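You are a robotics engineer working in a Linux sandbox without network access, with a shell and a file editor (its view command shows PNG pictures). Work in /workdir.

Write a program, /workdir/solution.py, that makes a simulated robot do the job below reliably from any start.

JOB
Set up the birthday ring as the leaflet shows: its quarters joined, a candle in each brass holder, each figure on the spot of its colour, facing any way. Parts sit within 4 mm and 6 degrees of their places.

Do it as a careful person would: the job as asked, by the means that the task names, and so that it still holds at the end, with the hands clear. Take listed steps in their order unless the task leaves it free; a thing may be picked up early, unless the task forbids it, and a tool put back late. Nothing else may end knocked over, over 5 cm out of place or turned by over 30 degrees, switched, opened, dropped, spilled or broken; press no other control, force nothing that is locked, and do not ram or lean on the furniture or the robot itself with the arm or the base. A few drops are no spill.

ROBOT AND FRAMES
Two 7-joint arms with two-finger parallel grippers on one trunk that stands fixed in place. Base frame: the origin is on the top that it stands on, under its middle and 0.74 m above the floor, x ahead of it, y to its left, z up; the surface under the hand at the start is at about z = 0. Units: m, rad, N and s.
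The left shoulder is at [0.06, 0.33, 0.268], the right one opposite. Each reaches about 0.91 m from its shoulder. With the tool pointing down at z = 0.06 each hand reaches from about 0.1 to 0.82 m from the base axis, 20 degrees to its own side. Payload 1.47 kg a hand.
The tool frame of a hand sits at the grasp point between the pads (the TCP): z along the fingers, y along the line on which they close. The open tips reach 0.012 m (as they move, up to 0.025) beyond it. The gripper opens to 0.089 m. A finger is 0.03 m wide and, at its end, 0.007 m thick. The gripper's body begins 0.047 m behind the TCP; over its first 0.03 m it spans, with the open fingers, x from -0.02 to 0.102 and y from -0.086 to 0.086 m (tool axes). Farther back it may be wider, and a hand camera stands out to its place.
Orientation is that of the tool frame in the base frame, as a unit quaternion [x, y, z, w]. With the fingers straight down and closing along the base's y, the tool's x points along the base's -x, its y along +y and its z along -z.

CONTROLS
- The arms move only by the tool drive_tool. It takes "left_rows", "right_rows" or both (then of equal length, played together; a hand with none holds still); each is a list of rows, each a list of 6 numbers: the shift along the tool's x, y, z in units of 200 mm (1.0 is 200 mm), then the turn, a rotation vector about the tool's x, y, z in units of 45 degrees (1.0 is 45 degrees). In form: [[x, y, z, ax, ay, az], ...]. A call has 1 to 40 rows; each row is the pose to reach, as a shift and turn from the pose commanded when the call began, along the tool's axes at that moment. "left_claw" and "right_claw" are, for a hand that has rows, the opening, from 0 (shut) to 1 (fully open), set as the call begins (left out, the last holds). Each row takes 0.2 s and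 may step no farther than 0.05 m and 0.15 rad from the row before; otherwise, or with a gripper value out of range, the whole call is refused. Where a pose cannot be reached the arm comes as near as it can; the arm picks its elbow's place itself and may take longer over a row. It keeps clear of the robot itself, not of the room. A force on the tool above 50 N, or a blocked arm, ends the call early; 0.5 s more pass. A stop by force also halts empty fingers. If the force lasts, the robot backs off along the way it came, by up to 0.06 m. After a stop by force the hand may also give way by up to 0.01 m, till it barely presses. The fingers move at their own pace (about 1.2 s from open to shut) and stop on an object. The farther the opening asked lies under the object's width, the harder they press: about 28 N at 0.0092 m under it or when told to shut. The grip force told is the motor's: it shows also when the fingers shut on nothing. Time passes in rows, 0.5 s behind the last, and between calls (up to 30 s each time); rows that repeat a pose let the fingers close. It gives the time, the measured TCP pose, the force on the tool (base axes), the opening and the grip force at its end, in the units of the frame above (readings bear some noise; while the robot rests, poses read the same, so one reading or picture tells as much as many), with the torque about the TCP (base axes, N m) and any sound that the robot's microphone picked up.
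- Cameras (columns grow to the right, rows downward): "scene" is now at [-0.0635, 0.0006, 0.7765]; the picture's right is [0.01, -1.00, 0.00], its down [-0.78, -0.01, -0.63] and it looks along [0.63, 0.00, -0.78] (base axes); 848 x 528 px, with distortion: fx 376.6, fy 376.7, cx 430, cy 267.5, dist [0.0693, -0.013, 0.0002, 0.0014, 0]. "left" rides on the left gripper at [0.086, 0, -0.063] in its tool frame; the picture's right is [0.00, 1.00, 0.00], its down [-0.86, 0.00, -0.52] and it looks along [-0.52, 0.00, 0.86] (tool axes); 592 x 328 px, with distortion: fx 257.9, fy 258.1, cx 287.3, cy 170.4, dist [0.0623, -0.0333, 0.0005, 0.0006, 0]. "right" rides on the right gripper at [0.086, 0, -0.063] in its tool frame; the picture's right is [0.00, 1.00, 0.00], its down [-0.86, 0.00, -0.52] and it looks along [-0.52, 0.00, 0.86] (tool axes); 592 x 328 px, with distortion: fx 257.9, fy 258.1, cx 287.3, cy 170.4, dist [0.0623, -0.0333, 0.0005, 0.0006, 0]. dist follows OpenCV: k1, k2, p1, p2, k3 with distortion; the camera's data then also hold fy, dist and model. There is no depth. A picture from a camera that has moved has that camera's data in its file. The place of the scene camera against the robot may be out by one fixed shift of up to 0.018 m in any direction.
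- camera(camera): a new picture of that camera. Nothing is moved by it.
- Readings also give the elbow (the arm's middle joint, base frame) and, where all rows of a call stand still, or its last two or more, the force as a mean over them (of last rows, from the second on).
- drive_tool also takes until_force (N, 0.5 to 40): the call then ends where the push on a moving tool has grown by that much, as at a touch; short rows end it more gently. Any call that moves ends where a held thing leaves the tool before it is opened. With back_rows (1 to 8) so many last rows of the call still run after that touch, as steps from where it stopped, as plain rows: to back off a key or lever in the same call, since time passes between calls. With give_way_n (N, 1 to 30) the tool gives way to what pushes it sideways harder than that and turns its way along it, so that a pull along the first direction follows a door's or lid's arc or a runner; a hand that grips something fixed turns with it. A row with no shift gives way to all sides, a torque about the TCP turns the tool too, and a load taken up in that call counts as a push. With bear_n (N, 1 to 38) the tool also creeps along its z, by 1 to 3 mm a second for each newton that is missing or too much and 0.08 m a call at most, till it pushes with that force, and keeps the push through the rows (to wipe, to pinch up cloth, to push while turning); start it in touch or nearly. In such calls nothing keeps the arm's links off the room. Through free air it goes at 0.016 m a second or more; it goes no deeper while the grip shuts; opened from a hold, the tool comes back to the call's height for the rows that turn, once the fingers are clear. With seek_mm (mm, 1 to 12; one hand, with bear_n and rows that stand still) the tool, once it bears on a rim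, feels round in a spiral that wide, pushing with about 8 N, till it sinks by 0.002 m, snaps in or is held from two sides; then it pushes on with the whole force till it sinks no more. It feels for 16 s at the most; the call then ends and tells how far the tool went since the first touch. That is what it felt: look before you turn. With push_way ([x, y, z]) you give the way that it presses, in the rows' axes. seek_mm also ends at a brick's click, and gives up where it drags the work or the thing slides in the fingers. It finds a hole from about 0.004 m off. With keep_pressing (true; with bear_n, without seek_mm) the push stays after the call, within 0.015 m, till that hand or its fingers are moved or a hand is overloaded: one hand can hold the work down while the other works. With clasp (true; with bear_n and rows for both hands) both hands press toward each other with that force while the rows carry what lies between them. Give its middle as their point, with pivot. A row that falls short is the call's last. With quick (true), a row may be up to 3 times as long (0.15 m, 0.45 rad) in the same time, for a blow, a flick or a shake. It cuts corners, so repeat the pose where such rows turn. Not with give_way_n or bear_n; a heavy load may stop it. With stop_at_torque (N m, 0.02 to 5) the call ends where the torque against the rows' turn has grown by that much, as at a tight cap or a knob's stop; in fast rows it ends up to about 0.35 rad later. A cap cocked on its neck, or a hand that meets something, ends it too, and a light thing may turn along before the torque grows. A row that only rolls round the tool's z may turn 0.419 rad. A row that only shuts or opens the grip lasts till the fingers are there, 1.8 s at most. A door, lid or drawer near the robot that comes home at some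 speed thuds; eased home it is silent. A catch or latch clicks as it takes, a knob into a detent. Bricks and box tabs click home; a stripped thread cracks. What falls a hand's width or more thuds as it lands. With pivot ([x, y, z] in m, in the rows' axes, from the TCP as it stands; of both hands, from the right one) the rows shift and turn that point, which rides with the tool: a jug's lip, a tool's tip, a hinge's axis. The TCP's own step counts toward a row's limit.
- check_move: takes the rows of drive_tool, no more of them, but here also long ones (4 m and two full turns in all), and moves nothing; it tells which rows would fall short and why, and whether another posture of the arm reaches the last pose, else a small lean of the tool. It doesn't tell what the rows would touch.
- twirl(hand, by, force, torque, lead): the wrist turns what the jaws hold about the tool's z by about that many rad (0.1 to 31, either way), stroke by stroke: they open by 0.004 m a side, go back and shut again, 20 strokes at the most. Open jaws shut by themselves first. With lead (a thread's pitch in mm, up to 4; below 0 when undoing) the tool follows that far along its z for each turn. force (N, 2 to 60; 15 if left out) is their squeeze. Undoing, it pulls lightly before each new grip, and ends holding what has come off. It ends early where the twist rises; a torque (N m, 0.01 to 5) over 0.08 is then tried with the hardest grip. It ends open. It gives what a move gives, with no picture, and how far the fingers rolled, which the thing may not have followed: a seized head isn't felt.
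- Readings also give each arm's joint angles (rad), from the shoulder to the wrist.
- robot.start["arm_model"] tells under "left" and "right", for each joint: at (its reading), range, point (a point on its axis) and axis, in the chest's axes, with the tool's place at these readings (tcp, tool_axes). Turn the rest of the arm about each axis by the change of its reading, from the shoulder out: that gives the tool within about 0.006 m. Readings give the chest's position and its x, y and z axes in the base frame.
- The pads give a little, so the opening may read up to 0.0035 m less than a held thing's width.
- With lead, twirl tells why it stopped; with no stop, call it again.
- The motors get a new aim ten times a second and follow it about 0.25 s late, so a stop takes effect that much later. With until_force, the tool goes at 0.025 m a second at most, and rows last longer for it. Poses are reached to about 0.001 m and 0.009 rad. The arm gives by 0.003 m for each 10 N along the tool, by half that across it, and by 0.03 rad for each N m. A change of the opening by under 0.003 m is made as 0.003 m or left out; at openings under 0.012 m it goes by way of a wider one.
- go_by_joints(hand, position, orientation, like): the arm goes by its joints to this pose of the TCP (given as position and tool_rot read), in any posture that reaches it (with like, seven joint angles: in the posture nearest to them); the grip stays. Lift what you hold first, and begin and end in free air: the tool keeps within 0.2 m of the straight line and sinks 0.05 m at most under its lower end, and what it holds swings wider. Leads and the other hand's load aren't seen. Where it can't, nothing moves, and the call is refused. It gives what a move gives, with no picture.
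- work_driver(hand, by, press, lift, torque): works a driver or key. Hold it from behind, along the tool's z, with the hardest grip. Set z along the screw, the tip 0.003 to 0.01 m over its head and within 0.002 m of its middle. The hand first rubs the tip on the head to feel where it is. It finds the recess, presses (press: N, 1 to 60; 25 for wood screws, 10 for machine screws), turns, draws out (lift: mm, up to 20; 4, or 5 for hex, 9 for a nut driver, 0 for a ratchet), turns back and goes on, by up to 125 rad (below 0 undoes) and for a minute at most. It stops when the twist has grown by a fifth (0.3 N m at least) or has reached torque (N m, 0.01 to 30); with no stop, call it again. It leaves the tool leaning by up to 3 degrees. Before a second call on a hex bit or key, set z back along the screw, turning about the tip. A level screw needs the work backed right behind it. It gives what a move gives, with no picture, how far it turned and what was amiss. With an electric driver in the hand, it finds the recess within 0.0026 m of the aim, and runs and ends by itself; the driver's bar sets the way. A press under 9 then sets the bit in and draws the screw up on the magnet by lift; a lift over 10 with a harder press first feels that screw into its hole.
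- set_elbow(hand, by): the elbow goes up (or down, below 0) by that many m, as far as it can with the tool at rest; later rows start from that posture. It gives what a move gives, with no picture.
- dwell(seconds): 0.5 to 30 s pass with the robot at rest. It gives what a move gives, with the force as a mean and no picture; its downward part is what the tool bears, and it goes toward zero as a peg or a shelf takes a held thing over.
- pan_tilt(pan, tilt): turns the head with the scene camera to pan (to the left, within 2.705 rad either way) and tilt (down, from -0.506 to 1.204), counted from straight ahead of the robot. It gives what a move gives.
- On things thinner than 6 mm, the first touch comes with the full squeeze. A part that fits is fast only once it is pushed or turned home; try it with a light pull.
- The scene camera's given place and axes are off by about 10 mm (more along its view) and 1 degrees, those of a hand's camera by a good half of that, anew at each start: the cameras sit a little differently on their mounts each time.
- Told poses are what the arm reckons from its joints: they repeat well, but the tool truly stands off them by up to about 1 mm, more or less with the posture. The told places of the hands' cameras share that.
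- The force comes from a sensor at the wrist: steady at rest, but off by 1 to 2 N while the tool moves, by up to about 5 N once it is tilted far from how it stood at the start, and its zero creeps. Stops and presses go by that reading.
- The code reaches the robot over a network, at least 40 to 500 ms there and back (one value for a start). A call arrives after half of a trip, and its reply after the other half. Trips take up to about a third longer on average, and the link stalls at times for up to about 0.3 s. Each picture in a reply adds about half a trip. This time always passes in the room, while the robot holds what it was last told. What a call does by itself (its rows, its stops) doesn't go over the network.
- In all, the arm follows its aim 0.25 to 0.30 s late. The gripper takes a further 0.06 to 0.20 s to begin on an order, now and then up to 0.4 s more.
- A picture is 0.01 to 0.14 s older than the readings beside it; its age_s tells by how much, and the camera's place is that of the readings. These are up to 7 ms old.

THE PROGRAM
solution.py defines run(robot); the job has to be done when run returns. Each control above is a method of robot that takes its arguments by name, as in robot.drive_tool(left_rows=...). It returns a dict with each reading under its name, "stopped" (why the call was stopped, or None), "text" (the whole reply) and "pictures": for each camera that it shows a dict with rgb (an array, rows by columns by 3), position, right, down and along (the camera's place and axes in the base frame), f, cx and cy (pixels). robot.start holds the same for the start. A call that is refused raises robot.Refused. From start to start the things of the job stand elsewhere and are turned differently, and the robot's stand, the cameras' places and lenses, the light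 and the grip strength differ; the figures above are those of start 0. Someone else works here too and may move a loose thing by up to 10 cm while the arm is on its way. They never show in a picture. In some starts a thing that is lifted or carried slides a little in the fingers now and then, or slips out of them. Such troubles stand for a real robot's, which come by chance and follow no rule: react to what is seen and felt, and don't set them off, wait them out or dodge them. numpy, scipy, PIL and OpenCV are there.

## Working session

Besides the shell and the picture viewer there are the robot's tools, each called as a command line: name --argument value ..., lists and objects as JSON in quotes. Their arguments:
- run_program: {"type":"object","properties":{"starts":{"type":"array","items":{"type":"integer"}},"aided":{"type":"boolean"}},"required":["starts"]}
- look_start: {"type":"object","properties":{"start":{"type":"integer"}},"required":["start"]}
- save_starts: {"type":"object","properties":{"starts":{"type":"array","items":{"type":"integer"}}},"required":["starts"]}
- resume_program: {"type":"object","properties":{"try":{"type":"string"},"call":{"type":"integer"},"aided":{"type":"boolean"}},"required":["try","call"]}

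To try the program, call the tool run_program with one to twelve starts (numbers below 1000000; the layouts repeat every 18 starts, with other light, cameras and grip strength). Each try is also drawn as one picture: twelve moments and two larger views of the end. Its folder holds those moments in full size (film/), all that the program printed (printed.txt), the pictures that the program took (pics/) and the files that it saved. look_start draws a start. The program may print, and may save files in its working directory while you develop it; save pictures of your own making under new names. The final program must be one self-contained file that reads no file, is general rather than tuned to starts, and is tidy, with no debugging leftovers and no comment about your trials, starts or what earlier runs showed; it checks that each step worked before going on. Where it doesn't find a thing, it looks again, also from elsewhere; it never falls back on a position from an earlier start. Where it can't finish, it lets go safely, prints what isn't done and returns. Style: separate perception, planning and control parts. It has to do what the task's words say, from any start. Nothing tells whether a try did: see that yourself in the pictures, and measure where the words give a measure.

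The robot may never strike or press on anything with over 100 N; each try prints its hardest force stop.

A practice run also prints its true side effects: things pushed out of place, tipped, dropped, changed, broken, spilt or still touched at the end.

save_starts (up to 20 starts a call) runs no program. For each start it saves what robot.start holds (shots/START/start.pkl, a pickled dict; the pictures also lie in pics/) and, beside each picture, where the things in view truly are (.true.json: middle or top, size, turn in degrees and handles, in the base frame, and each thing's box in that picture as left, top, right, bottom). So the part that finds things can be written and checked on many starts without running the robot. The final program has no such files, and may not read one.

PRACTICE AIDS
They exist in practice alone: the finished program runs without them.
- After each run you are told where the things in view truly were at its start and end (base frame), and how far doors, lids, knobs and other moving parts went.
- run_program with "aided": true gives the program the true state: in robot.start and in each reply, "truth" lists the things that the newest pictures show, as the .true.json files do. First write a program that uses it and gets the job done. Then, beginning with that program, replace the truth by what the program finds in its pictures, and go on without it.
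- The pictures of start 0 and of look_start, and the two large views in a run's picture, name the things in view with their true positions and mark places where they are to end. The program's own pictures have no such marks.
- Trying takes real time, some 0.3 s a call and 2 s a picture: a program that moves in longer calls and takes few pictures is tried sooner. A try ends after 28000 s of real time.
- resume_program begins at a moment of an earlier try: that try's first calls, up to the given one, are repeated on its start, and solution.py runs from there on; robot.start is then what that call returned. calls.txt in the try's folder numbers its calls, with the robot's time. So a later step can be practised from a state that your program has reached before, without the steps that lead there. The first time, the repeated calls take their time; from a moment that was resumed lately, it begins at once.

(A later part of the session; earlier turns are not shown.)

```bash
cd /workdir && cat src/i_plan.py src/k_arm.py src/l_look.py
```

```text
# =============================================================================
# Planning: where the parts go and how they get there
# =============================================================================

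REGRASP_COST = 2.5


@dataclass(eq=False)
class Seat:
    """A place for a part: its pose, in its hosts' frames if it has any, and how deep it sinks in."""
    fits: list
    depth: float = 0
    final: bool = False
    cost: float = 0

    @property
    def hosts(self):
        return [host for host, _ in self.fits if host]

    @property
    def T(self):
        poses = [host.T @ local if host else local for host, local in self.fits]
        if len(poses) == 1:
            return pose(poses[0][:3, 3], rot_z(yaw_of(poses[0]))) if self.final else poses[0]
        own, wanted = self._joints(poses)
        axes = rot_z(np.arctan2(*np.subtract(*wanted)[1::-1]) - np.arctan2(*np.subtract(*own)[1::-1]))
        return pose(wanted.mean(0) - axes @ own.mean(0), axes)

    def _joints(self, poses):
        """A quarter's joints with its hosts: in its own frame, and where the hosts want them."""
        own = np.array([polar(RING_MIDDLE, -yaw_of(local) / 2) for _, local in self.fits])
        return own, np.array([apply(T, joint) for T, joint in zip(poses, own)])

    def misfit(self, part):
        """How far a part is off this seat: sideways, upwards and by its turn."""
        own, wanted = np.zeros((1, 3)), self.T[None, :3, 3]
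        turn = tilt_of(part.T)
        if part.kind in QUARTERS:
            if self.hosts:
                own, wanted = self._joints([host.T @ local for host, local in self.fits])
            turn = max(turn, abs(wrap(yaw_of(part.T) - yaw_of(self.T))))
        off = apply(part.T, own) - wanted
        return np.linalg.norm(off[:, :2], axis=1).max(), off[:, 2].max(), turn


def seats_for(scene, part, site):
    """The places in the ring that are ready to take a part."""
    placed = [other for other in scene.parts if other.placed and other is not part]
    if part.kind in QUARTERS:
        turns = [(host, wrap(QUARTERS[part.kind][0] - QUARTERS[host.kind][0]))
                 for host in placed if host.kind in QUARTERS]
        fits = [(host, pose(axes=rot_z(turn))) for host, turn in turns if abs(turn) < 2]
        if fits:
            return [Seat(fits, RING_HEIGHT, True)]
        return [Seat([(None, site)], 0, True)] if part.kind == "blue" else []
    if part.kind == "candle":
        seats = [Seat([(host, pose(HOLES["holder"][0]))], HOLDER_HEIGHT - CANDLE_SEAT, True)
                 for host in placed if host.kind == "holder"]
    else:
        seats = [Seat([(host, pose(hole))], PEG_LENGTH, True) for host in placed if host.kind in QUARTERS
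                 for hole, spot in zip(HOLES[host.kind], (*QUARTERS[host.kind][1:], None))
                 if spot == FIGURES.get(part.kind)]
    return [seat for seat in seats if not any(
        other.kind == part.kind and np.linalg.norm(other.T[:3, 3] - seat.T[:3, 3]) < 0.02 for other in placed)]


@dataclass
class Move:
    """A planned pick and place."""
    part: Part
    arm: "Arm"
    grasp: Grasp
    pick: Access
    seat: Seat
    release: Access
    cost: float

    @property
    def blockers(self):
        return self.pick.blockers + self.release.blockers


class Planner:
    """Chooses the ring's site and, for each part, the arm, the grasp and the next place."""

    def __init__(self, scene, arms):
        self.scene, self.arms, self.site = scene, arms, None

    def choose_site(self):
        """Sets the ring's pose: clear of the furniture, in reach of both arms, with little to move."""
        scene = self.scene
        floor = Floor(scene, scene.parts)
        cells = np.argwhere((floor.room > RING_OUTER - 0.02) & (floor.level == 0))
        places = np.c_[(cells + 0.5) * floor.CELL + floor.corner, np.zeros(len(cells))]
        rim = np.array([polar(RING_OUTER, degrees * DEG) + 5 * MM * UP for degrees in range(0, 360, 5)])
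        costs = np.zeros(len(places))
        for name, wish in (("peg board", 0.02), ("quarter board", 0.015), ("leaflet", 0.05)):
            thing = scene.furniture[name]
            if thing.T is not None:
                gaps = np.array([thing.shape.distance(apply(inverse(thing.T), rim + place), wish) for place in places])
                costs += 3 * (1 - gaps / wish) ** 2 + 30 * (gaps < 2 * MM)
        for arm in self.arms:
            reach = np.linalg.norm((places - arm.kinematics.shoulder)[:, :2], axis=1) + RING_MIDDLE
            costs += (np.maximum(reach - 0.64, 0) / 0.04) ** 2
        chosen = []
        for index in np.argsort(costs):
            if len(chosen) < 10 and all(np.linalg.norm(places[index] - places[k]) > 0.011 for k in chosen):
                chosen.append(index)
        sites = [(costs[index] + self._site_cost(shifted(spin, places[index])), shifted(spin, places[index]))
                 for index in chosen for spin in SPINS]
        self.site = min(sites, key=lambda pair: pair[0])[1] if sites else None

    def adopt_site(self, blue):
        """Takes the blue quarter's pose as the site if it lies there or is joined; returns whether it did."""
        own = pose(blue.T[:3, 3] * (1, 1, 0), rot_z(yaw_of(blue.T)))
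        shift, turn = difference(self.site, blue.T, blue.middle)
        joined = any(part.T is not None and difference(own @ pose(axes=rot_z(QUARTERS[part.kind][0])),
                                                       part.T, part.middle)[0] < 8 * MM
                     for part in self.scene.parts if part.kind in ("red", "green"))
        if joined or (shift < 6 * MM and turn < 3 * DEG):
            self.site = own
        return self.site is own

    def _site_cost(self, site):
        cost, gone, in_way = 0, [], set()
        for kind, (turn, *_) in QUARTERS.items():
            gone += self.scene.of_kind(kind)
            around, T = Surroundings(self.scene, gone), site @ pose(axes=rot_z(turn))
            grasp = min(grasps_of(kind)[0], key=lambda grasp: grasp.cost + grasp.T[2, 2])
            gaps = around.measure(shape_of(kind), T, {}, only_loose=True)
            around.measure(hand_shape(round(grasp.opening / MM), True), T @ grasp.T, gaps)
            in_way |= {thing for thing, gap in gaps.items() if gap < 3 * MM and thing.kind not in FURNITURE}
            cost += min(3, crowding({thing: gap for thing, gap in gaps.items() if thing not in in_way}, 8 * MM)[0])
        return cost + sum(3 if thing.kind in QUARTERS else 1.5 * thing.upright for thing in in_way)

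    def best_move(self, part, seats, budget=np.inf):
        """The cheapest way to take a part to one of the seats in one grasp; None if there is none."""
        around, (grasps, local) = Surroundings(self.scene, [part]), grasps_of(part.kind)
        tools, best = levelled(part) @ local, None
        if not seats:
            return None
        at_end = lean_costs(seats[0].T @ local)
        base = np.array([grasp.cost for grasp in grasps]) + lean_costs(tools)
        base[tools[:, 2, 3] + 0.023 * tools[:, 2, 2] - 0.0135 * np.abs(tools[:, 2, 0]) < 1 * MM] = np.inf
        costs = np.array([base + arm_costs(arm, tools) for arm in self.arms])
        floor, crowded = min(seat.cost for seat in seats), {}
        for flat in np.argsort(costs + at_end, axis=None):
            which, index = np.unravel_index(flat, costs.shape)
            arm, grasp, spent = self.arms[which], grasps[index], costs[which, index]
            limit = best.cost - 0.6 if best else budget
            if not spent + at_end[index] + floor < limit:
                break
            left = limit - spent
            pick = find_access(around, arm.kinematics, tools[index], grasp, part.shape, left - at_end[index] - floor)
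            found = pick and self.best_release(around, arm, part, grasp, seats, left - pick.cost, crowded)
            if found:
                seat, release, cost = found
                best = Move(part, arm, grasp, pick, seat, release, spent + pick.cost + cost)
        return best

    def best_release(self, around, arm, part, grasp, seats, budget=np.inf, crowded=None):
        """The cheapest seat for a held part: the seat, the way to it and their cost; or None."""
        crowded = {} if crowded is None else crowded
        spins = SPINS if part.kind not in QUARTERS and tilt_of(seats[0].T) < 0.1 else SPINS[:1]
        tools = np.concatenate([seat.T @ spins @ grasp.T for seat in seats])
        costs = np.repeat([seat.cost for seat in seats], len(spins)) + lean_costs(tools) + arm_costs(arm, tools)
        best = None
        for index in np.argsort(costs)[:400]:
            seat = seats[index // len(spins)]
            limit = best[2] - 0.3 if best else budget
            if costs[index] >= limit:
                break
            left = limit - costs[index]
            if seat not in crowded:
                crowded[seat] = crowding(around.measure(part.shape, seat.T, {}, only_loose=True), 4 * MM)
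            extra, blockers = crowded[seat]
            release = find_access(around, arm.kinematics, tools[index], grasp, part.shape, left - extra)
            if release:
                release.blockers += blockers
                extra += hiding_cost(around, tools[index], seat)
                if release.cost + extra < left:
                    best = seat, release, costs[index] + release.cost + extra
        return best

    def resting_seats(self, part, attitude, yaws, keep_off=(), count=16):
        """Roomy level spots for a part in an attitude, off the ring's site and off the given points."""
        poses, room = Floor(self.scene, [part]).spots(part.shape, attitude, yaws)
        middles = poses[:, :3, :3] @ part.shape.middle + poses[:, :3, 3]
        standing = tilt_of(pose(axes=attitude)) < 0.1
        wish = 0.025 if part.kind in QUARTERS else 0.05 if standing else 0.07
        costs = 2 * np.maximum(0, 1 - room / wish) ** 2 + np.where(room < 8 * MM, np.inf, 0)
        costs += np.linalg.norm(middles - part.middle, axis=1) + np.maximum(0.38 - middles[:, 0], 0) * 25
        left_reach, right_reach = (np.linalg.norm((middles - arm.kinematics.shoulder)[:, :2], axis=1)
                                   for arm in self.arms)
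        costs += (np.maximum(np.minimum(left_reach, right_reach) - 0.62, 0) / 0.06) ** 2
        if standing:
            outline = part.shape.probes[::1 + len(part.shape.probes) // 60]
            points = (outline @ poses[:, :3, :3].transpose(0, 2, 1) + poses[:, None, :3, 3])[..., :2]
            for point, radius, weight in [(self.site[:3, 3], RING_OUTER + 0.02, 4), *keep_off]:
                costs += weight * (np.linalg.norm(points - point[:2], axis=2).min(1) < radius)
        chosen = []
        for index in np.argsort(costs)[:3000]:
            apart = np.linalg.norm(middles[chosen] - middles[index], axis=1) > 0.05
            if np.isfinite(costs[index]) and len(chosen) < count and (
                    apart | (np.abs(poses[chosen, :3, :3] - poses[index, :3, :3]).max((1, 2)) > 0.3)).all():
                chosen.append(index)
        return [Seat([(None, poses[index])], cost=costs[index]) for index in chosen]

    def set_aside(self, part, keep_off=()):
        """The next move on a part's way to stand upright at a free spot, or None."""
        if part.kind in QUARTERS:
            yaws = yaw_of(part.T) + np.arange(12) * 30 * DEG
            return self.best_move(part, self.resting_seats(part, np.eye(3), yaws, keep_off, 30))
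        best = self.best_move(part, self.resting_seats(part, np.eye(3), [0], keep_off), 12 + 20 * part.upright)
        if part.upright or (best and best.cost < 8):
            return best
        return self.turn_first(part, keep_off, best.cost if best else np.inf) or best

    def turn_first(self, part, keep_off, budget):
        """A move that lays a part down where and how it can best be stood up next."""
        attitude, origin, scored = lying_attitude(part), part.T, []
        for yaw in np.arange(8) * 45 * DEG:
            for seat in self.resting_seats(part, attitude, [yaw], count=4):
                part.T = seat.T
                after = self.best_move(part, self.resting_seats(part, np.eye(3), [0], keep_off),
                                       min([12] + [other.cost + 0.5 for other in scored]))
                part.T = origin
                if after:
                    scored.append(Seat(seat.fits, cost=after.cost + seat.cost / 3))
        return self.best_move(part, scored, budget + 1)

    def way_into(self, arm, tool):
        """A free way for an arm and its load into a tool pose, or None."""
        access = find_access(Surroundings(self.scene, [arm.load]), arm.kinematics, tool, arm.grasp, arm.load.shape)
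        return access.way if access and not access.blockers else None

    def plan_rest(self, arm):
        """A free spot for what an arm holds, standing or else lying, and the way to it; or None."""
        part = arm.load
        part.T = arm.aim @ inverse(arm.grasp.T)
        around, yaws = Surroundings(self.scene, [part]), np.arange(8) * 45 * DEG
        attitudes = [(np.eye(3), yaws if part.kind in QUARTERS else [0])]
        for attitude, turns in attitudes + [(lying_attitude(part), yaws)] * (part.kind not in QUARTERS):
            seats = self.resting_seats(part, attitude, turns, count=30)
            found = seats and self.best_release(around, arm, part, arm.grasp, seats, BLOCKER_COST + 2)
            if found and not found[1].blockers:
                return found[:2]
        return None

    def next_move(self, part):
        """The next move on a part's way into the ring: there at once, or to a better place first."""
        seats = seats_for(self.scene, part, self.site)
        if not seats:
            return None
        direct = self.best_move(part, seats)
        if direct and (direct.cost < 6 or part.upright):
            return direct
        aside = self.set_aside(part)
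        return direct if direct and not (aside and aside.cost + REGRASP_COST < direct.cost) else aside


def lying_attitude(part):
    """How a part lies on a level place, with that side up which is the upper one now."""
    if part.shape.sidedness:
        return rot_x(np.copysign(95 * DEG, part.T[2, 1]))
    return rot_y(-90 * DEG) @ rot_z(-np.arctan2(part.T[2, 1], part.T[2, 0]))


def arm_costs(arm, tools):
    """Small costs for rolling the wrist far and for changing arms; infinite where it can't reach."""
    away = tools[:, :3, 3] - arm.kinematics.shoulder
    wrist = np.linalg.norm(away - 0.25 * tools[:, :3, 2], axis=1)
    azimuth = np.arctan2(tools[:, 0, 1], -tools[:, 1, 1])
    roll = np.abs(wrap(azimuth - np.arctan2(away[:, 1], away[:, 0])))
    return np.where(wrist < 0.73, 0.12 * roll + 0.4 * arm.parked + np.maximum(wrist - 0.66, 0) * 15, np.inf)


def hiding_cost(around, tool, seat):
    """A cost if another part would stand between the hand's camera and the mouth of a seat."""
    mouth = seat.T[:3, 3] + seat.depth * UP
    sight = np.linspace(mouth, apply(shifted(tool, 0.03 * UP), CAMERA_PLACE), 30)[3:]
    return 0.7 * any(part.kind not in QUARTERS and part not in seat.hosts
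                     and part.shape.distance(apply(inverse(part.T), sight)) < 4 * MM for part in around.parts)


# =============================================================================
# Control: the arms
# =============================================================================

PARKING = {"left": pose((0.44, 0.40, 0.32), tool_axes(0)), "right": pose((0.50, -0.42, 0.30), tool_axes(0))}
# The force that counts as a touch, that with which pegs are pressed, and how far the arm sags by each newton.
TOUCH, PRESS, SAG = 4.0, 5.0, 0.5 * MM


class Mishap(Exception):
    """Something is not as it was expected, so the scene has to be looked at and planned anew."""


class Arm:
    """Moves one hand to poses in the base frame and takes its pictures."""

    def __init__(self, robot, side):
        self.robot, self.side, self.reading = robot, side, robot.start
        self.kinematics = Kinematics(robot.start["arm_model"][side], robot.start["chest position"])
        self.camera = Camera()
        self.told_aim = self.told
        self.parked = False
        self.view = None
        self.load = self.grasp = None

    def read(self, name):
        return np.array(self.reading[f"{self.side}_{name}"])

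    @property
    def told(self):
        return pose(self.read("position"), Rotation.from_quat(self.read("tool_rot")).as_matrix())

    @property
    def T(self):
        return shifted(self.told, self.camera.offset)

    @property
    def aim(self):
        return shifted(self.told_aim, self.camera.offset)

    @property
    def gap(self):
        return float(self.read("finger_gap"))

    def drive(self, poses, gap=None, **options):
        """Plays poses as rows of one call; returns whether the hand got to the last."""
        steps = [inverse(self.aim) @ T for T in poses]
        options[f"{self.side}_rows"] = [
            [*(step[:3, 3] / 0.2).tolist(), *(rotation_vector(step[:3, :3]) / (45 * DEG)).tolist()]
            for step in steps]
        if gap is not None:
            options[f"{self.side}_claw"] = float(np.clip(gap / MAX_GAP, 0, 1))
        self.reading, self.parked = self.robot.drive_tool(**options), False
        arrived = not self.reading["stopped"] and "out of reach" not in self.reading["text"]
        self.told_aim = shifted(poses[-1], -self.camera.offset)
        if not arrived or np.linalg.norm((self.told_aim - self.told)[:3, 3]) > 2.5 * MM:
            self.told_aim = self.told
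        if self.load and self.gap < self.grasp.width - 6 * MM:
            load, self.load = self.load, None
            load.T = self.T @ inverse(self.grasp.T)
            load.forget()
            raise Mishap(f"the {load.kind} slipped out of the fingers")
        return arrived

    def follow(self, poses, gap=None, **options):
        """Plays any number of poses; returns whether the hand got to the last."""
        return all(self.drive(poses[start:start + 20], gap, **options) for start in range(0, len(poses), 20))

    def go(self, corners, gap=None, step=0.04, **options):
        """Goes through poses on straight lines."""
        poses = []
        for start, end in zip([self.aim, *corners], corners):
            poses += self.kinematics.line(start, end, self.read("joint angles"), step)
        return self.follow(poses, gap, **options)

    def feel(self, corners, step=0.04, force=TOUCH):
        """Goes slowly through poses and stops at a touch; returns whether there was none."""
        return self.go(corners, step=step, until_force=force)

    def press(self, rows, **options):
        """Lets the hand sink till it bears on something, and eases off there."""
        down = -UP @ self.aim[:3, :3]
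        self.drive([self.aim] * rows, bear_n=PRESS, push_way=down.tolist(), **options)
        self.told_aim = self.told
        if not self.reading["stopped"]:
            self.told_aim = shifted(self.told, -PRESS * SAG * UP)

    def set_gap(self, gap):
        self.drive([self.aim], gap)

    def straighten(self):
        """Brings the elbow back up if it has strayed to a side."""
        elbow = self.read("elbow") - self.kinematics.shoulder
        if abs(polar(1, self.kinematics.heading(self.T[:3, 3]) + np.pi / 2) @ elbow) > 0.035:
            self.reading = self.robot.set_elbow(hand=self.side, by=0.1)

    def look(self):
        picture = self.robot.camera(camera=self.side)["pictures"][self.side]
        self.view = View(picture, self.camera, self.told, self.gap)
        if self.load:
            self.load.T = self.view.tool @ inverse(self.grasp.T)
        return self.view


class Pilot:
    """Takes the hands through the free space of the scene, one at a time."""

    def __init__(self, robot, scene):
        self.scene = scene
        self.arms = self.left, self.right = Arm(robot, "left"), Arm(robot, "right")

    def travel(self, arm, end, gap=None):
        for other in self.arms:
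            if other is not arm:
                self.park(other)
        self._travel(arm, end, gap)

    def park(self, arm):
        if not arm.parked:
            self._travel(arm, PARKING[arm.side], None)
            arm.parked = True

    def _travel(self, arm, end, gap):
        carried = [(hand_shape(round(max(arm.gap, gap or 0) / MM)), np.eye(4))]
        if arm.load:
            carried.append((arm.load.shape, inverse(arm.grasp.T)))
        around = Surroundings(self.scene, [arm.load])
        for _ in range(3):
            route = find_route(around, arm.kinematics, arm.read("joint angles"), arm.aim, end, carried)
            if route:
                if not arm.follow(route, gap):
                    raise Mishap(f"the {arm.side} hand was stopped on its way")
                arm.straighten()
                return
            home = polar(-0.015, arm.kinematics.heading(arm.aim[:3, 3]))
            arm.feel([shifted(arm.aim, home + 0.03 * UP)])
        raise Mishap(f"there is no free way for the {arm.side} hand")


# =============================================================================
# Control: looking
# =============================================================================

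# Poses that scan the work area, as x, y, z and the camera's azimuth in degrees.
SCAN = {"right": ((0.58, -0.10, 0.19, 90), (0.66, -0.05, 0.19, 0), (0.68, -0.27, 0.19, 0),
                  (0.56, -0.33, 0.19, -90), (0.50, -0.42, 0.30, 0)),
        "left": ((0.48, 0.17, 0.19, -90), (0.64, 0.17, 0.19, -90), (0.68, 0.10, 0.19, 0), (0.68, 0.30, 0.19, 0),
                 (0.66, 0.35, 0.20, 90), (0.50, 0.35, 0.20, 90), (0.50, 0.28, 0.19, 150))}
# Poses round the blue quarter that calibrate the right camera, as azimuth, pitch and
# roll in degrees and distance; the left hand mirrors them.
ORBIT = ((0, 0, 0, 0.11), (-60, 20, 0, 0.14), (-100, 0, 0, 0.12),
         (20, 0, 22, 0.15), (80, -15, 0, 0.15), (125, 0, 0, 0.14))
OVERVIEW = {"right": pose((0.56, -0.05, 0.28), tool_axes(0)), "left": pose((0.56, 0.08, 0.26), tool_axes(0))}


class Lookout:
    """Moves the hands' cameras about in order to find the things and to measure them."""

    def __init__(self, pilot, scene):
        self.pilot, self.scene = pilot, scene

    def first_survey(self):
        """Calibrates both cameras on the blue quarter and finds everything, from high above."""
        left, right = self.pilot.arms
        unwound = pose((0.42, 0.27, 0.32), tool_axes(90 * DEG * np.sign(left.read("joint angles")[6])))
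        views = self._views_from(left, [PARKING["left"]], [unwound])
        blues = []
        for arm in (right, left):
            orbit, blue = self._calibrate(arm)
            views += orbit[:2] + self._views_from(arm, self._scan(arm))
            matching = [view for view in orbit + views
                        if view.camera is arm.camera and agreement([view], shape_of("blue"), blue) > 0.3]
            blues.append(apply(calibrate(matching, shape_of("blue"), blue), shape_of("blue").middle))
        right.parked = True
        if np.linalg.norm(blues[0] - blues[1]) < 4 * MM:
            left.camera.offset = left.camera.offset + blues[0] - blues[1]
        self.scene.find_table(views)
        self.scene.find(views, self.scene.lost())

    def _calibrate(self, arm):
        """Returns an overview, views all round the blue quarter, and its pose."""
        shape, mirror = shape_of("blue"), 1 if arm.side == "right" else -1
        for attempt in range(4):
            views = self._views_from(arm, [shifted(OVERVIEW[arm.side], (0, 0.04 * mirror * attempt, 0))])
            search = Search(views, (0.33, -0.25, 0.02), (0.75, 0.25, 0.02))
            guesses = search.candidates(shape, "blue", [np.eye(3)], [0], (1, 1, 0, 0, 0, 1), 1 + attempt)
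            if not guesses:
                continue
            point = np.clip(apply(guesses[0], shape.middle), (0.45, -0.14, 0), (0.6, 0.14, 1))
            poses = []
            for azimuth, pitch, roll, distance in ORBIT:
                axes = tool_axes(mirror * azimuth * DEG) @ rot_y(pitch * DEG) @ rot_x(mirror * roll * DEG)
                poses.append(pose(point + 5 * MM * UP - distance * axes[:, 2], axes))
            orbit = self._views_from(arm, [T for T in poses if arm.kinematics.posture(T) is not None])
            blue = calibrate(orbit, shape, guesses[0])
            if sum(agreement([view], shape, blue) > 0.75 for view in orbit) >= max(4, len(orbit) - 1):
                return views + orbit, blue
            arm.camera.correction, arm.camera.offset = np.eye(4), np.zeros(3)
        raise Mishap(f"the {arm.side} camera could not be calibrated on the blue quarter")

    @staticmethod
    def _scan(arm):
        return [pose(row[:3], tool_axes(row[3] * DEG)) for row in SCAN[arm.side]]

    @staticmethod
    def _views_from(arm, poses, via=()):
        """Views from poses that lie so high that straight lines between them are free."""
        views = []
        for T in poses:
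            arm.go([*via, T])
            views.append(arm.look())
        return views

    def _visit(self, arm, poses):
        """Views from those of the poses to which there is a free way."""
        views = []
        for T in poses:
            try:
                self.pilot.travel(arm, T, MAX_GAP)
            except Mishap:
                continue
            views.append(arm.look())
        return views

    def views_of(self, point, count):
        """Views of a point from several sides, by the arm at work if it can take them."""
        around = Surroundings(self.scene)
        options = [(arm, find_viewpoints(around, arm.kinematics, arm.view, point, count)) for arm in self.pilot.arms]
        arm, poses = min(options, key=lambda option: (
            np.linalg.norm(point - option[0].kinematics.shoulder) + 0.15 * option[0].parked - len(option[1])))
        if poses and np.linalg.norm(poses[0] - arm.aim) > np.linalg.norm(poses[-1] - arm.aim):
            poses.reverse()
        return self._visit(arm, poses)

    def search_near(self, point):
        """Looks again at all that lies round a point, and searches there for what is lost."""
        views = self.views_of(point, 4)
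        self.scene.update(views, [part for part in self.scene.parts
                                  if part.T is not None and np.linalg.norm(part.middle - point) < 0.12])
        reach = np.array([0.2, 0.2, 1])
        area = np.clip([point - reach, point + reach], *WORK_AREA)
        if views and self.scene.lost():
            self.scene.find(views, self.scene.lost(), area)

    def search_everywhere(self):
        """Scans the whole work area again."""
        views = []
        for arm in sorted(self.pilot.arms, key=lambda arm: arm.parked):
            views += self._visit(arm, [OVERVIEW[arm.side], *self._scan(arm)])
        self.scene.update(views)
        self.scene.find(views, self.scene.lost())

    def inspect(self, site):
        """Measures all parts of the ring anew, each from several sides."""
        arm, views = self.pilot.right, []
        for turn in np.arange(-120, 121, 60) * DEG:
            azimuth = arm.kinematics.heading(site[:3, 3]) + turn
            views += self._visit(arm, [pose(site[:3, 3] + polar(0.03, azimuth) + 0.19 * UP, tool_axes(azimuth))])
        self.scene.update(views, [part for part in self.scene.parts
                                  if part.T is not None and np.linalg.norm(part.middle - site[:3, 3]) < 0.16])
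        if views and self.scene.lost():
            self.scene.find(views, self.scene.lost())
```

```bash
cd /workdir && cat src/m_handle.py src/n_job.py; cat dv.py t_plan.py t_planall.sh
```

```text
# =============================================================================
# Control: taking and putting
# =============================================================================

HOVER = 6 * MM
SUNK = 4 * MM
MOST_SLIDE = 12 * MM


class Handler:
    """Carries out planned moves by sight and by touch."""

    def __init__(self, pilot, planner, scene):
        self.pilot, self.planner, self.scene = pilot, planner, scene

    def take(self, move):
        """Grips a part and lifts it; returns False if a look shows that the plan doesn't fit it."""
        arm, part, grasp, way = move.arm, move.part, move.grasp, move.pick.way
        planned, middle = part.T, part.middle
        self.pilot.travel(arm, way[-1], grasp.opening)
        level = self._outlook(arm, way, middle)
        if level < len(way) - 1 and not arm.feel([way[level]]):
            self._retreat(arm, way)
            raise Mishap(f"something is in the way above the {part.kind}")
        self._watch(arm, [part])
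        shift, turn = difference(planned, part.T, middle)
        if shift > 3 * MM or turn > 8 * DEG:
            return False
        way = [arm.aim @ inverse(arm.view.tool) @ part.T @ inverse(planned) @ T for T in way]
        if not (arm.feel([way[2], shifted(way[0], 4 * MM * UP)]) and arm.feel(way[:1], 2 * MM)):
            if arm.T[2, 3] - way[0][2, 3] > 3 * MM:
                self._retreat(arm, way)
                raise Mishap(f"the fingers met something beside the {part.kind}")
            arm.go([shifted(arm.aim, 1 * MM * UP)])
        arm.set_gap(0)
        arm.load, arm.grasp, part.placed = part, grasp, False
        if not (-4.5 * MM < arm.gap - grasp.width < 2.5 * MM and self._measure_load(arm, 0)):
            arm.load = None
            arm.set_gap(grasp.opening)
            self._retreat(arm, way)
            raise Mishap(f"the fingers did not close on the {part.kind} as they should")
        if not arm.feel([way[2], way[-1]], force=15):
            raise Mishap(f"the {part.kind} is caught")
        return True

    def put(self, arm, seat, release):
        """Brings the held part into its seat, lets go and looks at the result."""
        part, way, slack = arm.load, release.way, MOST_SLIDE
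        self.pilot.travel(arm, way[-1])
        if part.kind in QUARTERS and seat.hosts:
            self._watch(arm, seat.hosts)
        if not arm.feel([shifted(way[0], max(seat.depth + HOVER, 0.015) * UP)]):
            arm.feel([shifted(arm.aim, HOVER * UP)])
        for attempt in range(6):
            tool, way = self._hover(arm, seat, way, slack)
            height = self._lower(arm, seat, tool, attempt)
            if height < SUNK or not seat.depth:
                break
            excess = height - (seat.depth - 1 * MM)
            if 2 * MM < abs(excess) < MOST_SLIDE and (attempt == 0 or excess > 0) and part.kind not in QUARTERS:
                arm.grasp = Grasp(inverse(shifted(arm.T @ inverse(arm.grasp.T), -excess * UP)) @ arm.T, arm.grasp.width)
                height, slack = height - excess, 0
            arm.feel([shifted(arm.T, (max(seat.depth - height, 0) + HOVER / 2) * UP)], 5 * MM, 10)
        else:
            raise Mishap(f"the {part.kind} does not go in")
        sunk = arm.T @ inverse(arm.grasp.T)
        part.T, arm.load = shifted(sunk, -height * UP), None
        arm.drive([arm.T], arm.grasp.opening)
        way = [shifted(T, arm.aim[:3, 3] - way[0][:3, 3]) for T in way]
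        self._retreat(arm, way[:self._outlook(arm, way, part.middle) + 1])
        self._watch(arm, [*seat.hosts, part])

    def _hover(self, arm, seat, way, slack):
        """Brings the held part right over its seat; returns the tool's pose in the seat and the way there."""
        part = arm.load
        for _ in range(4):
            if not self._measure_load(arm, slack) and seat.final:
                raise Mishap(f"the {part.kind} does not sit in the fingers as it should")
            self._compare(arm, seat.hosts)
            goal = seat.T
            if part.kind not in QUARTERS:
                goal = pose(goal[:3, 3], rotation(swing(part.T[:3, 2], goal[:3, 2])) @ part.T[:3, :3])
            tool = goal @ arm.grasp.T
            shift, turn = difference(way[0], tool, way[0][:3, 3])
            if shift > 5 * MM or turn > 5 * DEG:
                way = self.planner.way_into(arm, tool)
                if not way:
                    raise Mishap(f"the {part.kind} has shifted too far in the fingers")
            above = shifted(arm.aim @ inverse(arm.view.tool) @ tool, (seat.depth + HOVER / 2) * UP)
            near = np.linalg.norm((above - arm.aim)[:2, 3]) < 4 * MM and difference(above, arm.aim, UP)[1] < 4 * DEG
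            if not arm.feel([shifted(above, (0 if near else HOVER / 2) * UP)], 5 * MM):
                arm.feel([shifted(arm.aim, HOVER / 2 * UP)])
            if near:
                return tool, way
        raise Mishap(f"the {part.kind} could not be brought over its place")

    @staticmethod
    def _lower(arm, seat, tool, attempt):
        """Lowers the held part as far as it goes; returns how far above its seat it then is."""
        def height():
            return arm.T[2, 3] - tool[2, 3]

        if seat.depth and arm.load.kind not in QUARTERS:
            arm.press(20, give_way_n=1)
        else:
            arm.feel([shifted(arm.aim, -(height() + 8 * MM) * UP)], 2.5 * MM)
        if seat.depth and SUNK < height() < seat.depth - 4 * MM:
            arm.press(15, give_way_n=1)
        if seat.depth and height() > SUNK and attempt % 2:
            arm.press(2, seek_mm=4)
        return height()

    def set_down(self, arm):
        """Frees the hand of its load: at a free spot if it can, otherwise where it is."""
        arm.feel([shifted(arm.aim, 0.03 * UP)], force=10)
        plan = self.planner.plan_rest(arm)
        if plan:
            try:
                self.put(arm, *plan)
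            except Mishap:
                pass
        if arm.load:
            part = arm.load
            arm.feel([pose(np.r_[arm.aim[:2, 3], 0.025], arm.aim[:3, :3])], 5 * MM)
            part.T, arm.load = arm.T @ inverse(arm.grasp.T), None
            part.forget()
            arm.set_gap(arm.grasp.opening)
            arm.feel([shifted(arm.aim, 0.08 * UP)])

    @staticmethod
    def _outlook(arm, way, point):
        """The last pose of a way from which the camera has a point well in its picture."""
        return max([index for index in range(3, len(way)) if arm.view.would_frame(way[index], point)]
                   or [len(way) - 1])

    @staticmethod
    def _retreat(arm, way):
        arm.feel([T for T in (way[2], way[-1]) if T[2, 3] > arm.aim[2, 3]] or [way[-1]], force=10)

    def _measure_load(self, arm, slack):
        """Looks at how the held part sits in the fingers; returns whether that could be made out."""
        part, view = arm.load, arm.look()
        held = fit_held(view, part.shape, inverse(arm.grasp.T), slack, self.scene.known([part]))
        if held is not None:
            arm.grasp, part.T = Grasp(inverse(held), arm.grasp.width), view.tool @ held
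        return held is not None

    def _watch(self, arm, parts):
        arm.look()
        self._compare(arm, parts)

    def _compare(self, arm, parts):
        """Measures these parts in the hand's last picture, and checks that the others are still there."""
        for part in self.scene.update([arm.view], parts, arm.load):
            if part in parts or not arm.load:
                raise Mishap(f"the {part.kind} is not where it was")


# =============================================================================
# The job
# =============================================================================

STEPS = (("blue",), ("red", "green"), ("yellow",), ("holder",), ("star", "boat", "tree", "lighthouse"),
         ("house", "four", "heart", "fish"), ("candle",))
# How far a part may be off its seat, sideways, upwards and by its turn: to count as
# sitting in it at all, and to be left as it is.
SEATED = (6 * MM, 5 * MM, 12 * DEG)
NEAT = {"quarter": (2 * MM, 3.5 * MM, 1.2 * DEG), "peg": (4 * MM, 3.5 * MM, 6 * DEG)}
MOST_TRIES, MOST_INSPECTIONS = 9, 12


class Job:
    """Works through the leaflet's steps, always from what the cameras last showed."""

    def __init__(self, robot):
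        self.scene = Scene()
        self.pilot = Pilot(robot, self.scene)
        self.lookout = Lookout(self.pilot, self.scene)
        self.planner = Planner(self.scene, self.pilot.arms)
        self.handler = Handler(self.pilot, self.planner, self.scene)
        self.tries = dict.fromkeys(self.scene.parts, 0)
        self.redone = dict.fromkeys(self.scene.parts, 0)
        self.missing, self.inspections = set(), 0

    def build(self):
        self.lookout.first_survey()
        self.take_stock()
        while self.inspections < MOST_INSPECTIONS:
            move = self.choose_move()
            if not move:
                self.inspect()
                move = self.choose_move()
                if not move:
                    break
            settled = [part for part in self.scene.parts if part.placed and part is not move.part]
            self.attempt(move)
            self.take_stock([move.part] if move.part.kind in QUARTERS else [])
            if not all(part.placed for part in settled):
                self.inspect()

    def inspect(self):
        """Looks at the whole ring and takes stock of it afresh."""
        self.inspections, self.missing = self.inspections + 1, set()
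        self.lookout.inspect(self.planner.site)
        self.take_stock(self.scene.parts)

    def attempt(self, move):
        """Carries out a move and clears up after a mishap."""
        self.tries[move.part] += 1
        try:
            if self.handler.take(move):
                self.handler.put(move.arm, move.seat, move.release)
        except Mishap as mishap:
            print(f"Trouble: {mishap}.")
            point = move.arm.aim[:3, 3] * (1, 1, 0)
            self.free_hand(move.arm)
            if not set(self.scene.lost()) - self.missing:
                self.lookout.search_near(point)

    def free_hand(self, arm):
        try:
            if arm.load:
                self.handler.set_down(arm)
        except Mishap as mishap:
            print(f"Trouble: {mishap}.")

    def find_lost(self):
        """Searches for lost things: where they were last seen, then everywhere."""
        for wide in (False, True, False, True):
            lost = [thing for thing in self.scene.lost() if thing not in self.missing]
            if lost and wide:
                self.lookout.search_everywhere()
            for thing in [] if wide else lost:
                if thing.T is None and thing.last_seen is not None:
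                    self.lookout.search_near(thing.last_seen * (1, 1, 0))
        self.missing = set(self.scene.lost())

    def take_stock(self, doubted=()):
        """Works out which parts are in their places; the doubted ones have to sit neatly."""
        self.find_lost()
        scene, planner = self.scene, self.planner
        for part in scene.parts:
            part.placed = False
        blue = scene.of_kind("blue")[0]
        if planner.site is None or (blue.T is not None and not planner.adopt_site(blue)):
            planner.choose_site()
        for part in (part for step in STEPS for part in scene.parts if part.kind in step and part.T is not None):
            misfits = [np.abs(seat.misfit(part)) for seat in seats_for(scene, part, planner.site)]
            part.placed = any((misfit < SEATED).all() for misfit in misfits)
            if part.placed and part in doubted and self.redone[part] < 2 and not scene.riders(part):
                neat = NEAT["quarter" if part.kind in QUARTERS else "peg"]
                part.placed = part is blue or any((misfit < neat).all() for misfit in misfits)
                self.redone[part] += not part.placed

    def choose_move(self):
        """The next move: lying parts are stood up while there is room, then come the leaflet's steps."""
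        open_parts = [part for part in self.scene.parts
                      if part.T is not None and not part.placed and self.tries[part] < MOST_TRIES]
        if not any(part.placed for part in self.scene.parts):
            lying = [part for part in open_parts if not part.upright]
            move = self.cheapest(lying, self.planner.set_aside)
            if move:
                return move
        for step in STEPS:
            move = self.cheapest([part for part in open_parts if part.kind in step], self.planner.next_move)
            if move:
                return move
        return None

    def cheapest(self, parts, plan):
        """The cheapest of the parts' moves or, if something is in its way, the move that clears that."""
        moves = []
        for move in filter(None, map(plan, parts)):
            moves.append(move)
            if move.cost < 3:
                break
        for move in sorted(moves, key=lambda move: move.cost):
            keep_off = []
            while move and move.blockers and len(keep_off) < 8:
                keep_off += [(move.pick.way[0][:3, 3], 0.12, 6), (move.release.way[0][:3, 3], 0.08, 6)]
                blocker = move.blockers[0]
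                move = self.planner.set_aside(blocker, keep_off) if self.tries[blocker] < MOST_TRIES else None
            if move and not move.blockers:
                return move
        return None

    def finish(self):
        """Frees the hands, takes them clear and tells what isn't done."""
        for arm in self.pilot.arms:
            self.free_hand(arm)
            try:
                self.pilot.park(arm)
            except Mishap as mishap:
                print(f"Trouble: {mishap}.")
        undone = [part.kind + (" quarter" if part.kind in QUARTERS else "")
                  for part in self.scene.parts if not part.placed]
        print("Not in place: " + ", ".join(undone) + "." if undone else "The birthday ring is set up.")


def run(robot):
    job = Job(robot)
    try:
        job.build()
    except (Mishap, robot.Refused) as reason:
        print(f"Cannot go on: {reason}.")
    job.finish()
"""development helpers"""
import pickle, glob, json, time, sys
from core import *
import core
from mont import mont
np.set_printoptions(precision=4,suppress=True,linewidth=200)
def toolpose(r,h): return pose(r[h+'_position'],Rotation.from_quat(r[h+'_tool_rot']).as_matrix())
def views_of(log,cams=None):
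    cams=cams or {'left':Camera(),'right':Camera()}
    return [View(p,cams[h],toolpose(r,h),r[h+'_finger_gap']) for h,r,p in log],cams
def bgr(v): return np.clip(v.rgb[:,:,::-1],0,255).astype(np.uint8).copy()
def overlay(v,items,s=2,occl=True,crop=None):
    im=cv2.resize(bgr(v),None,fx=s,fy=s,interpolation=cv2.INTER_CUBIC)
    for k,(sh,T) in enumerate(items):
        o=visible_outline(v,sh,T,[it for j,it in enumerate(items) if j!=k] if occl else [])
        if len(o.points):
            for u in v.project(apply(T,o.points))[0]:
                cv2.circle(im,tuple(((u+.5)*s*16-8).astype(int)),10,(255,255,0),-1,cv2.LINE_AA,4)
    if crop is not None:
        u=((v.project(crop[0])[0]+.5)*s).astype(int); r=crop[1]
        im=cv2.getRectSubPix(im,(2*r,2*r),(float(u[0]),float(u[1])))
    return im
def labels(v,items):
    H,W=v.valid.shape
    uu,vv=np.meshgrid(np.arange(W),np.arange(H))
    d=np.stack([(uu-v.centre[0])/v.focal[0],(vv-v.centre[1])/v.focal[1],np.ones((H,W))],-1)@v.T[:3,:3].T
    dep=np.full((H,W),np.inf); lab=np.full((H,W),-1); own=np.full((H,W),-1)
    for k,(sh,T) in enumerate([*items,v.fingers]):
        m=v.cover(sh,T,1)
        if not m.any(): continue
        dd=d[m]@T[:3,:3]; o=apply(inverse(T),v.T[:3,3])
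        z,ma=map(np.concatenate,zip(*[sh.cast(o,dd[i:i+8000]) for i in range(0,len(dd),8000)]))
        b=z<dep[m]; idx=tuple(a[b] for a in np.nonzero(m)); dep[idx]=z[b]; lab[idx]=ma[b]; own[idx]=k
    return lab,own,d
def gmm(X,k,it=25,seed=0):
    from scipy.cluster.vq import kmeans2
    rng=np.random.default_rng(seed); X=X[rng.permutation(len(X))[:30000]].astype(float)
    l=kmeans2(X*[1,1,.4],k,minit='++',seed=seed)[1] if k>1 else np.zeros(len(X),int)
    R=np.eye(k)[l]; U=np.ones_like(R)
    for _ in range(it):
        out=[];P=[];Us=[]
        for j in range(k):
            w=R[:,j]*U[:,j]; m=w@X/w.sum(); C=((X-m).T*w)@(X-m)/R[:,j].sum()+np.diag([.018,.018,.06])**2
            Lc=np.linalg.cholesky(C); d=(((X-m)@np.linalg.inv(Lc).T)**2).sum(1)
            P.append(R[:,j].mean()*(1+d/10)**-6.5/np.prod(np.diag(Lc))); Us.append(13/(10+d)); out.append((m,Lc,R[:,j].mean()))
        P=np.array(P).T; R=P/P.sum(1,keepdims=True); U=np.array(Us).T
    return out
def write_colours(S,K):
    lines=[]
    for name in MATERIALS:
        if name not in S: continue
        X=np.concatenate(S[name])
        for m,Lc,w in gmm(X,K.get(name,1)):
            print(name,len(X),round(w,2),m)
            if w>0.04: lines.append(f'    ("{name}", {tuple(int(round(a*1000)) for a in m)}, {tuple(int(round(a*1000)) for a in Lc[np.tril_indices(3)])}),')
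    open('/workdir/src/c_colours.py','w').write('''
# =============================================================================
# Perception: colours and views
# =============================================================================

# The materials' colours as clusters of colour_features, in thousandths: the
# mean, and the lower triangle of the covariance's Cholesky root.
COLOURS = (
'''+'\n'.join(lines)+'\n)\n')
def load(run): return pickle.load(open(f'/workdir/runs/{run}/rec.pkl','rb'))
def calls(run,lo=0,hi=10000,side=None):
    for i,(n,kw,r) in enumerate(load(run)):
        if not lo<=i<hi or n in('start','camera'): continue
        if isinstance(r,str): print(i,n,'REFUSED',r); continue
        h='left' if 'left_rows' in kw or kw.get('hand')=='left' else 'right'
        if side and h!=side: continue
        T=toolpose(r,h); az,le=azimuth_and_lean(T); t=r['text']; extra=[l for l in t.split('\n') if not l.split(':')[0].startswith(('time','left','right','chest','head'))]
        print(i,f"{r['time_s']:.0f}s",h[0],len(kw.get(h+'_rows',[])),T[:3,3],round(az/DEG),(le[:2]/DEG).round(),np.round(r[h+'_joint angles'],2),r[h+'_finger_gap'],r[h+'_ft_force'],{k:(round(v,3) if isinstance(v,float) else v) for k,v in kw.items() if 'rows' not in k} or '',' '.join(extra))
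def rec_views(run):
    cams={'left':Camera(),'right':Camera()}; V=[]; last=None
    for i,(n,kw,r) in enumerate(load(run)):
        if isinstance(r,str): continue
        if n=='camera':
            h=kw['camera']
            if h!='scene': v=View(r['pictures'][h],cams[h],toolpose(last,h),last[h+'_finger_gap']); v.side=h; v.index=i; V.append(v)
        else: last=r
    return V,cams
RUNS={s:(f'007_start{s}' if s<9 and s!=7 else f'008_start{s}') for s in range(18)}
NAMES={'blue ring':'blue','green ring':'green','yellow ring':'yellow','red ring':'red','holder':'holder','beeswax':'candle','four':'four','boat':'boat','fish':'fish','lighthouse':'lighthouse','star':'star','heart':'heart','tree':'tree','house':'house'}
def truth(s):
    out={}
    for f in glob.glob(f'/workdir/shots/{s}/pics/*.true.json'):
        for t in json.load(open(f))['things']:
            k=[v for n,v in NAMES.items() if n in t['name']]
            if k: out[(k[0],tuple(t['centre']))]=t
    return [(k[0],t) for k,t in out.items()]
def centre(kind,T):
    return apply(T,np.array([0.097,0,0.01]) if kind in QUARTERS else np.array([0,0,shape_of(kind).middle[2]]))
def cal_views(s):
    V,cams=rec_views(RUNS[s]); C=pickle.load(open('/workdir/cals.pkl','rb'))
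    for h in cams: cams[h].correction=C[s,h][0]; cams[h].offset=C[s,h][2]
    return V
def ortho(V,z,x0,x1,y0,y1,res,how='median'):
    xs=np.arange(x1,x0,-res); ys=np.arange(y1,y0,-res); X,Y=np.meshgrid(xs,ys,indexing='ij'); P=np.stack([X,Y,np.full(X.shape,z)],-1); A=[]
    for v in V:
        uv=v.project(P)[0].astype(np.float32); im=cv2.remap(v.rgb,uv[...,0],uv[...,1],cv2.INTER_LINEAR)
        ok=(v.valid&~v.cover(*v.fingers,4))[v.pixels(P)]; im[~ok]=np.nan; A.append(im)
    import warnings; warnings.simplefilter('ignore')
    return np.nan_to_num(np.nanmedian(np.array(A),0))[:,:,::-1].clip(0,255).astype(np.uint8).copy()
BGR={'red':(40,40,200),'green':(40,140,40),'blue':(200,90,40),'yellow':(30,200,230),'orange':(30,130,240),'pink':(170,130,240),'purple':(170,70,130),'white':(245,245,245),'brass':(40,130,160),'wax':(60,180,220),'brown':(40,70,110),'wood':(120,160,200),'board':(170,205,225),'table':(150,185,150),'floor':(90,90,90),'black':(30,30,30),'hole':(60,60,60)}
def topview(items,res=0.0016,box_=(0.2,0.8,-0.46,0.5),label=''):
    x0,x1,y0,y1=box_; im=np.full((int((x1-x0)/res),int((y1-y0)/res),3),110,np.uint8); sol=[]
    for sh,T in items:
        for c,m in zip(sh.solid_corners,sh.materials):
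            p=apply(T,c); sol.append((p[:,2].max(),p,MATERIALS[m]))
    for z,p,m in sorted(sol,key=lambda a:a[0]):
        uv=np.c_[(y1-p[:,1])/res,(x1-p[:,0])/res]; h=cv2.convexHull((uv*16).astype(np.int32))
        cv2.fillConvexPoly(im,h,BGR[m],cv2.LINE_AA,4)
    cv2.putText(im,label,(im.shape[1]//2,20),0,0.7,(0,0,0),2)
    return im
def gt_scene(s,name='gt'):
    L=pickle.load(open(f'/workdir/v/{name}{s}.pkl','rb')); sc=Scene()
    for p,row in zip([*sc.furniture.values(),*sc.parts],L):
        assert p.kind==row[0],(p.kind,row[0]); p.T=row[1]
    return sc
from pv import picmap
def pic_views(run,start,gaps=lambda c:0.0888):
    st=pickle.load(open(f'/workdir/shots/{start}/start.pkl','rb')); cams={'left':Camera(),'right':Camera()}; V={}
    mount={h:inverse(toolpose(st,h))@View(st['pictures'][h],Camera(),toolpose(st,h),0.08).told for h in cams}
    class L(dict):
        def __missing__(s,c):
            f=s.M[c]; h=f.split('_')[-1][:-4]; p=json.load(open(f[:-3]+'json')); p['rgb']=cv2.imread(f)[:,:,::-1]
            T=pose(p['position'],Rotation.from_matrix(np.array([p['right'],p['down'],p['along']]).T).as_matrix())
            v=View(p,cams[h],T@inverse(mount[h]),gaps(c)); v.side=h; v.index=c; s[c]=v; return v
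    V=L(); V.M=picmap(run)
    t=[t for k,t in truth(start) if k=='blue'][0]; yaw=(t['yaw']+90)*DEG
    T0=pose(np.array(t['centre'])-polar(0.097,yaw)-0.01*UP,rot_z(yaw)); cs=sorted(V.M)[:27]
    for h,orb in (('right',cs[2:8]),('left',cs[14:20])):
        b=calibrate([V[c] for c in orb],shape_of('blue'),T0)
        m=[V[c] for c in cs if V[c].side==h and agreement([V[c]],shape_of('blue'),b)>0.3]
        b=calibrate(m,shape_of('blue'),b); print(h,len(m),cams[h].offset*1000,cams[h].correction[:3,3]*1000,rotation_vector(cams[h].correction[:3,:3])/DEG,apply(b,shape_of('blue').middle))
    return V
from dv import *
class FakeArm:
    def __init__(s,side,st):
        s.side=side; s.kinematics=Kinematics(st['arm_model'][side],st['chest position']); s.parked=True
        s.aim=pose((0.44,0.40,0.32) if side=='left' else (0.5,-0.42,0.3),tool_axes(0))
def desc(m):
    def d(T): az,le=azimuth_and_lean(T); return f'{T[:3,3].round(3)} az{az/DEG:.0f} lean{np.linalg.norm(le)/DEG:.0f}'
    return f'{m.part.kind:10s} {m.arm.side[0]} c{m.cost:.1f} (g{m.grasp.cost:.1f} p{m.pick.cost:.1f} r{m.release.cost:.1f}) w{m.grasp.width*1000:.0f} {d(m.pick.way[0])} -> {d(m.release.way[0])} {"FINAL" if m.seat.final else "tilt%.0f"%(tilt_of(m.seat.T)/DEG)} {[b.kind for b in m.blockers] or ""}'
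STEPS=[('blue',),('red','green'),('yellow',),('holder',),('star','boat','tree','lighthouse'),('house','four','heart','fish'),('candle',)]
def simulate(s,verbose=False):
    st=pickle.load(open(f'shots/{s}/start.pkl','rb')); sc=gt_scene(s); arms=[FakeArm(h,st) for h in('left','right')]
    P=Planner(sc,arms); t0=time.time(); P.choose_site(); print('== start',s,'site',P.site[:2,3],round(yaw_of(P.site)/DEG),f'{time.time()-t0:.1f}s')
    n=0
    def do(m,t):
        nonlocal n
        depth=0
        while m and m.blockers and depth<3:
            print('   blocked:',desc(m)); b=m.blockers[0]
            m=P.set_aside(b,[(m.pick.way[0][:3,3],0.12,6),(m.release.way[0][:3,3],0.08,6)]); depth+=1
        if m is None: print('   NO MOVE'); return False
        a=m.arm; n+=1; ar=Surroundings(sc); r1=find_route(ar,a.kinematics,a.kinematics.posture(a.aim),a.aim,m.pick.way[-1],[(m.grasp.hand,np.eye(4))])
        j=a.kinematics.solve(m.pick.way[-1],a.kinematics.posture(m.pick.way[0]))
        r2=find_route(Surroundings(sc,[m.part]),a.kinematics,j,m.pick.way[-1],m.release.way[-1],[(m.grasp.hand,np.eye(4)),(m.part.shape,inverse(m.grasp.T))])
        if verbose or m.cost>5.5 or not m.seat.final or not r1 or not r2 or time.time()-t>6: print('  ',desc(m),r1 and len(r1),r2 and len(r2),f'{time.time()-t:.1f}s')
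        m.part.T=m.release.way[0]@inverse(m.grasp.T); m.part.placed=m.seat.final
        for b in arms: b.parked=b is not a
        a.aim=m.release.way[-1] if a.kinematics.posture(m.release.way[-1]) is not None else a.aim
        return True
    for p in sc.parts:
        for _ in range(4):
            t=time.time()
            if p.upright or not do(P.set_aside(p),t): break
    for step in STEPS:
        for _ in range(14):
            todo=[p for p in sc.parts if p.kind in step and not p.placed]
            if not todo: break
            t=time.time(); ms=[]
            for p in todo:
                m=P.next_move(p)
                if m: ms.append(m)
                if m and m.cost<3.5: break
            if not ms or not do(min(ms,key=lambda m:m.cost),t): print('   STUCK',[p.kind for p in todo]); return
    print('   moves',n,'placed',sum(p.placed for p in sc.parts),f'{time.time()-t0:.0f}s',flush=True)
    return sc
if __name__=='__main__':
    for s in map(int,[a for a in sys.argv[1:] if a!='v']): simulate(s,'v' in sys.argv)
export OMP_NUM_THREADS=1 OPENBLAS_NUM_THREADS=1
(python t_plan.py 0 1 2 3 4 5 6 7 8 >v/o1.txt 2>&1 & python t_plan.py 9 10 11 12 13 14 15 16 17 > v/o2.txt 2>&1; wait); cat v/o1.txt v/o2.txt | sed 's/  */ /g; s/\[ /[/g; s/ \]/]/g; s/0\././g'
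```

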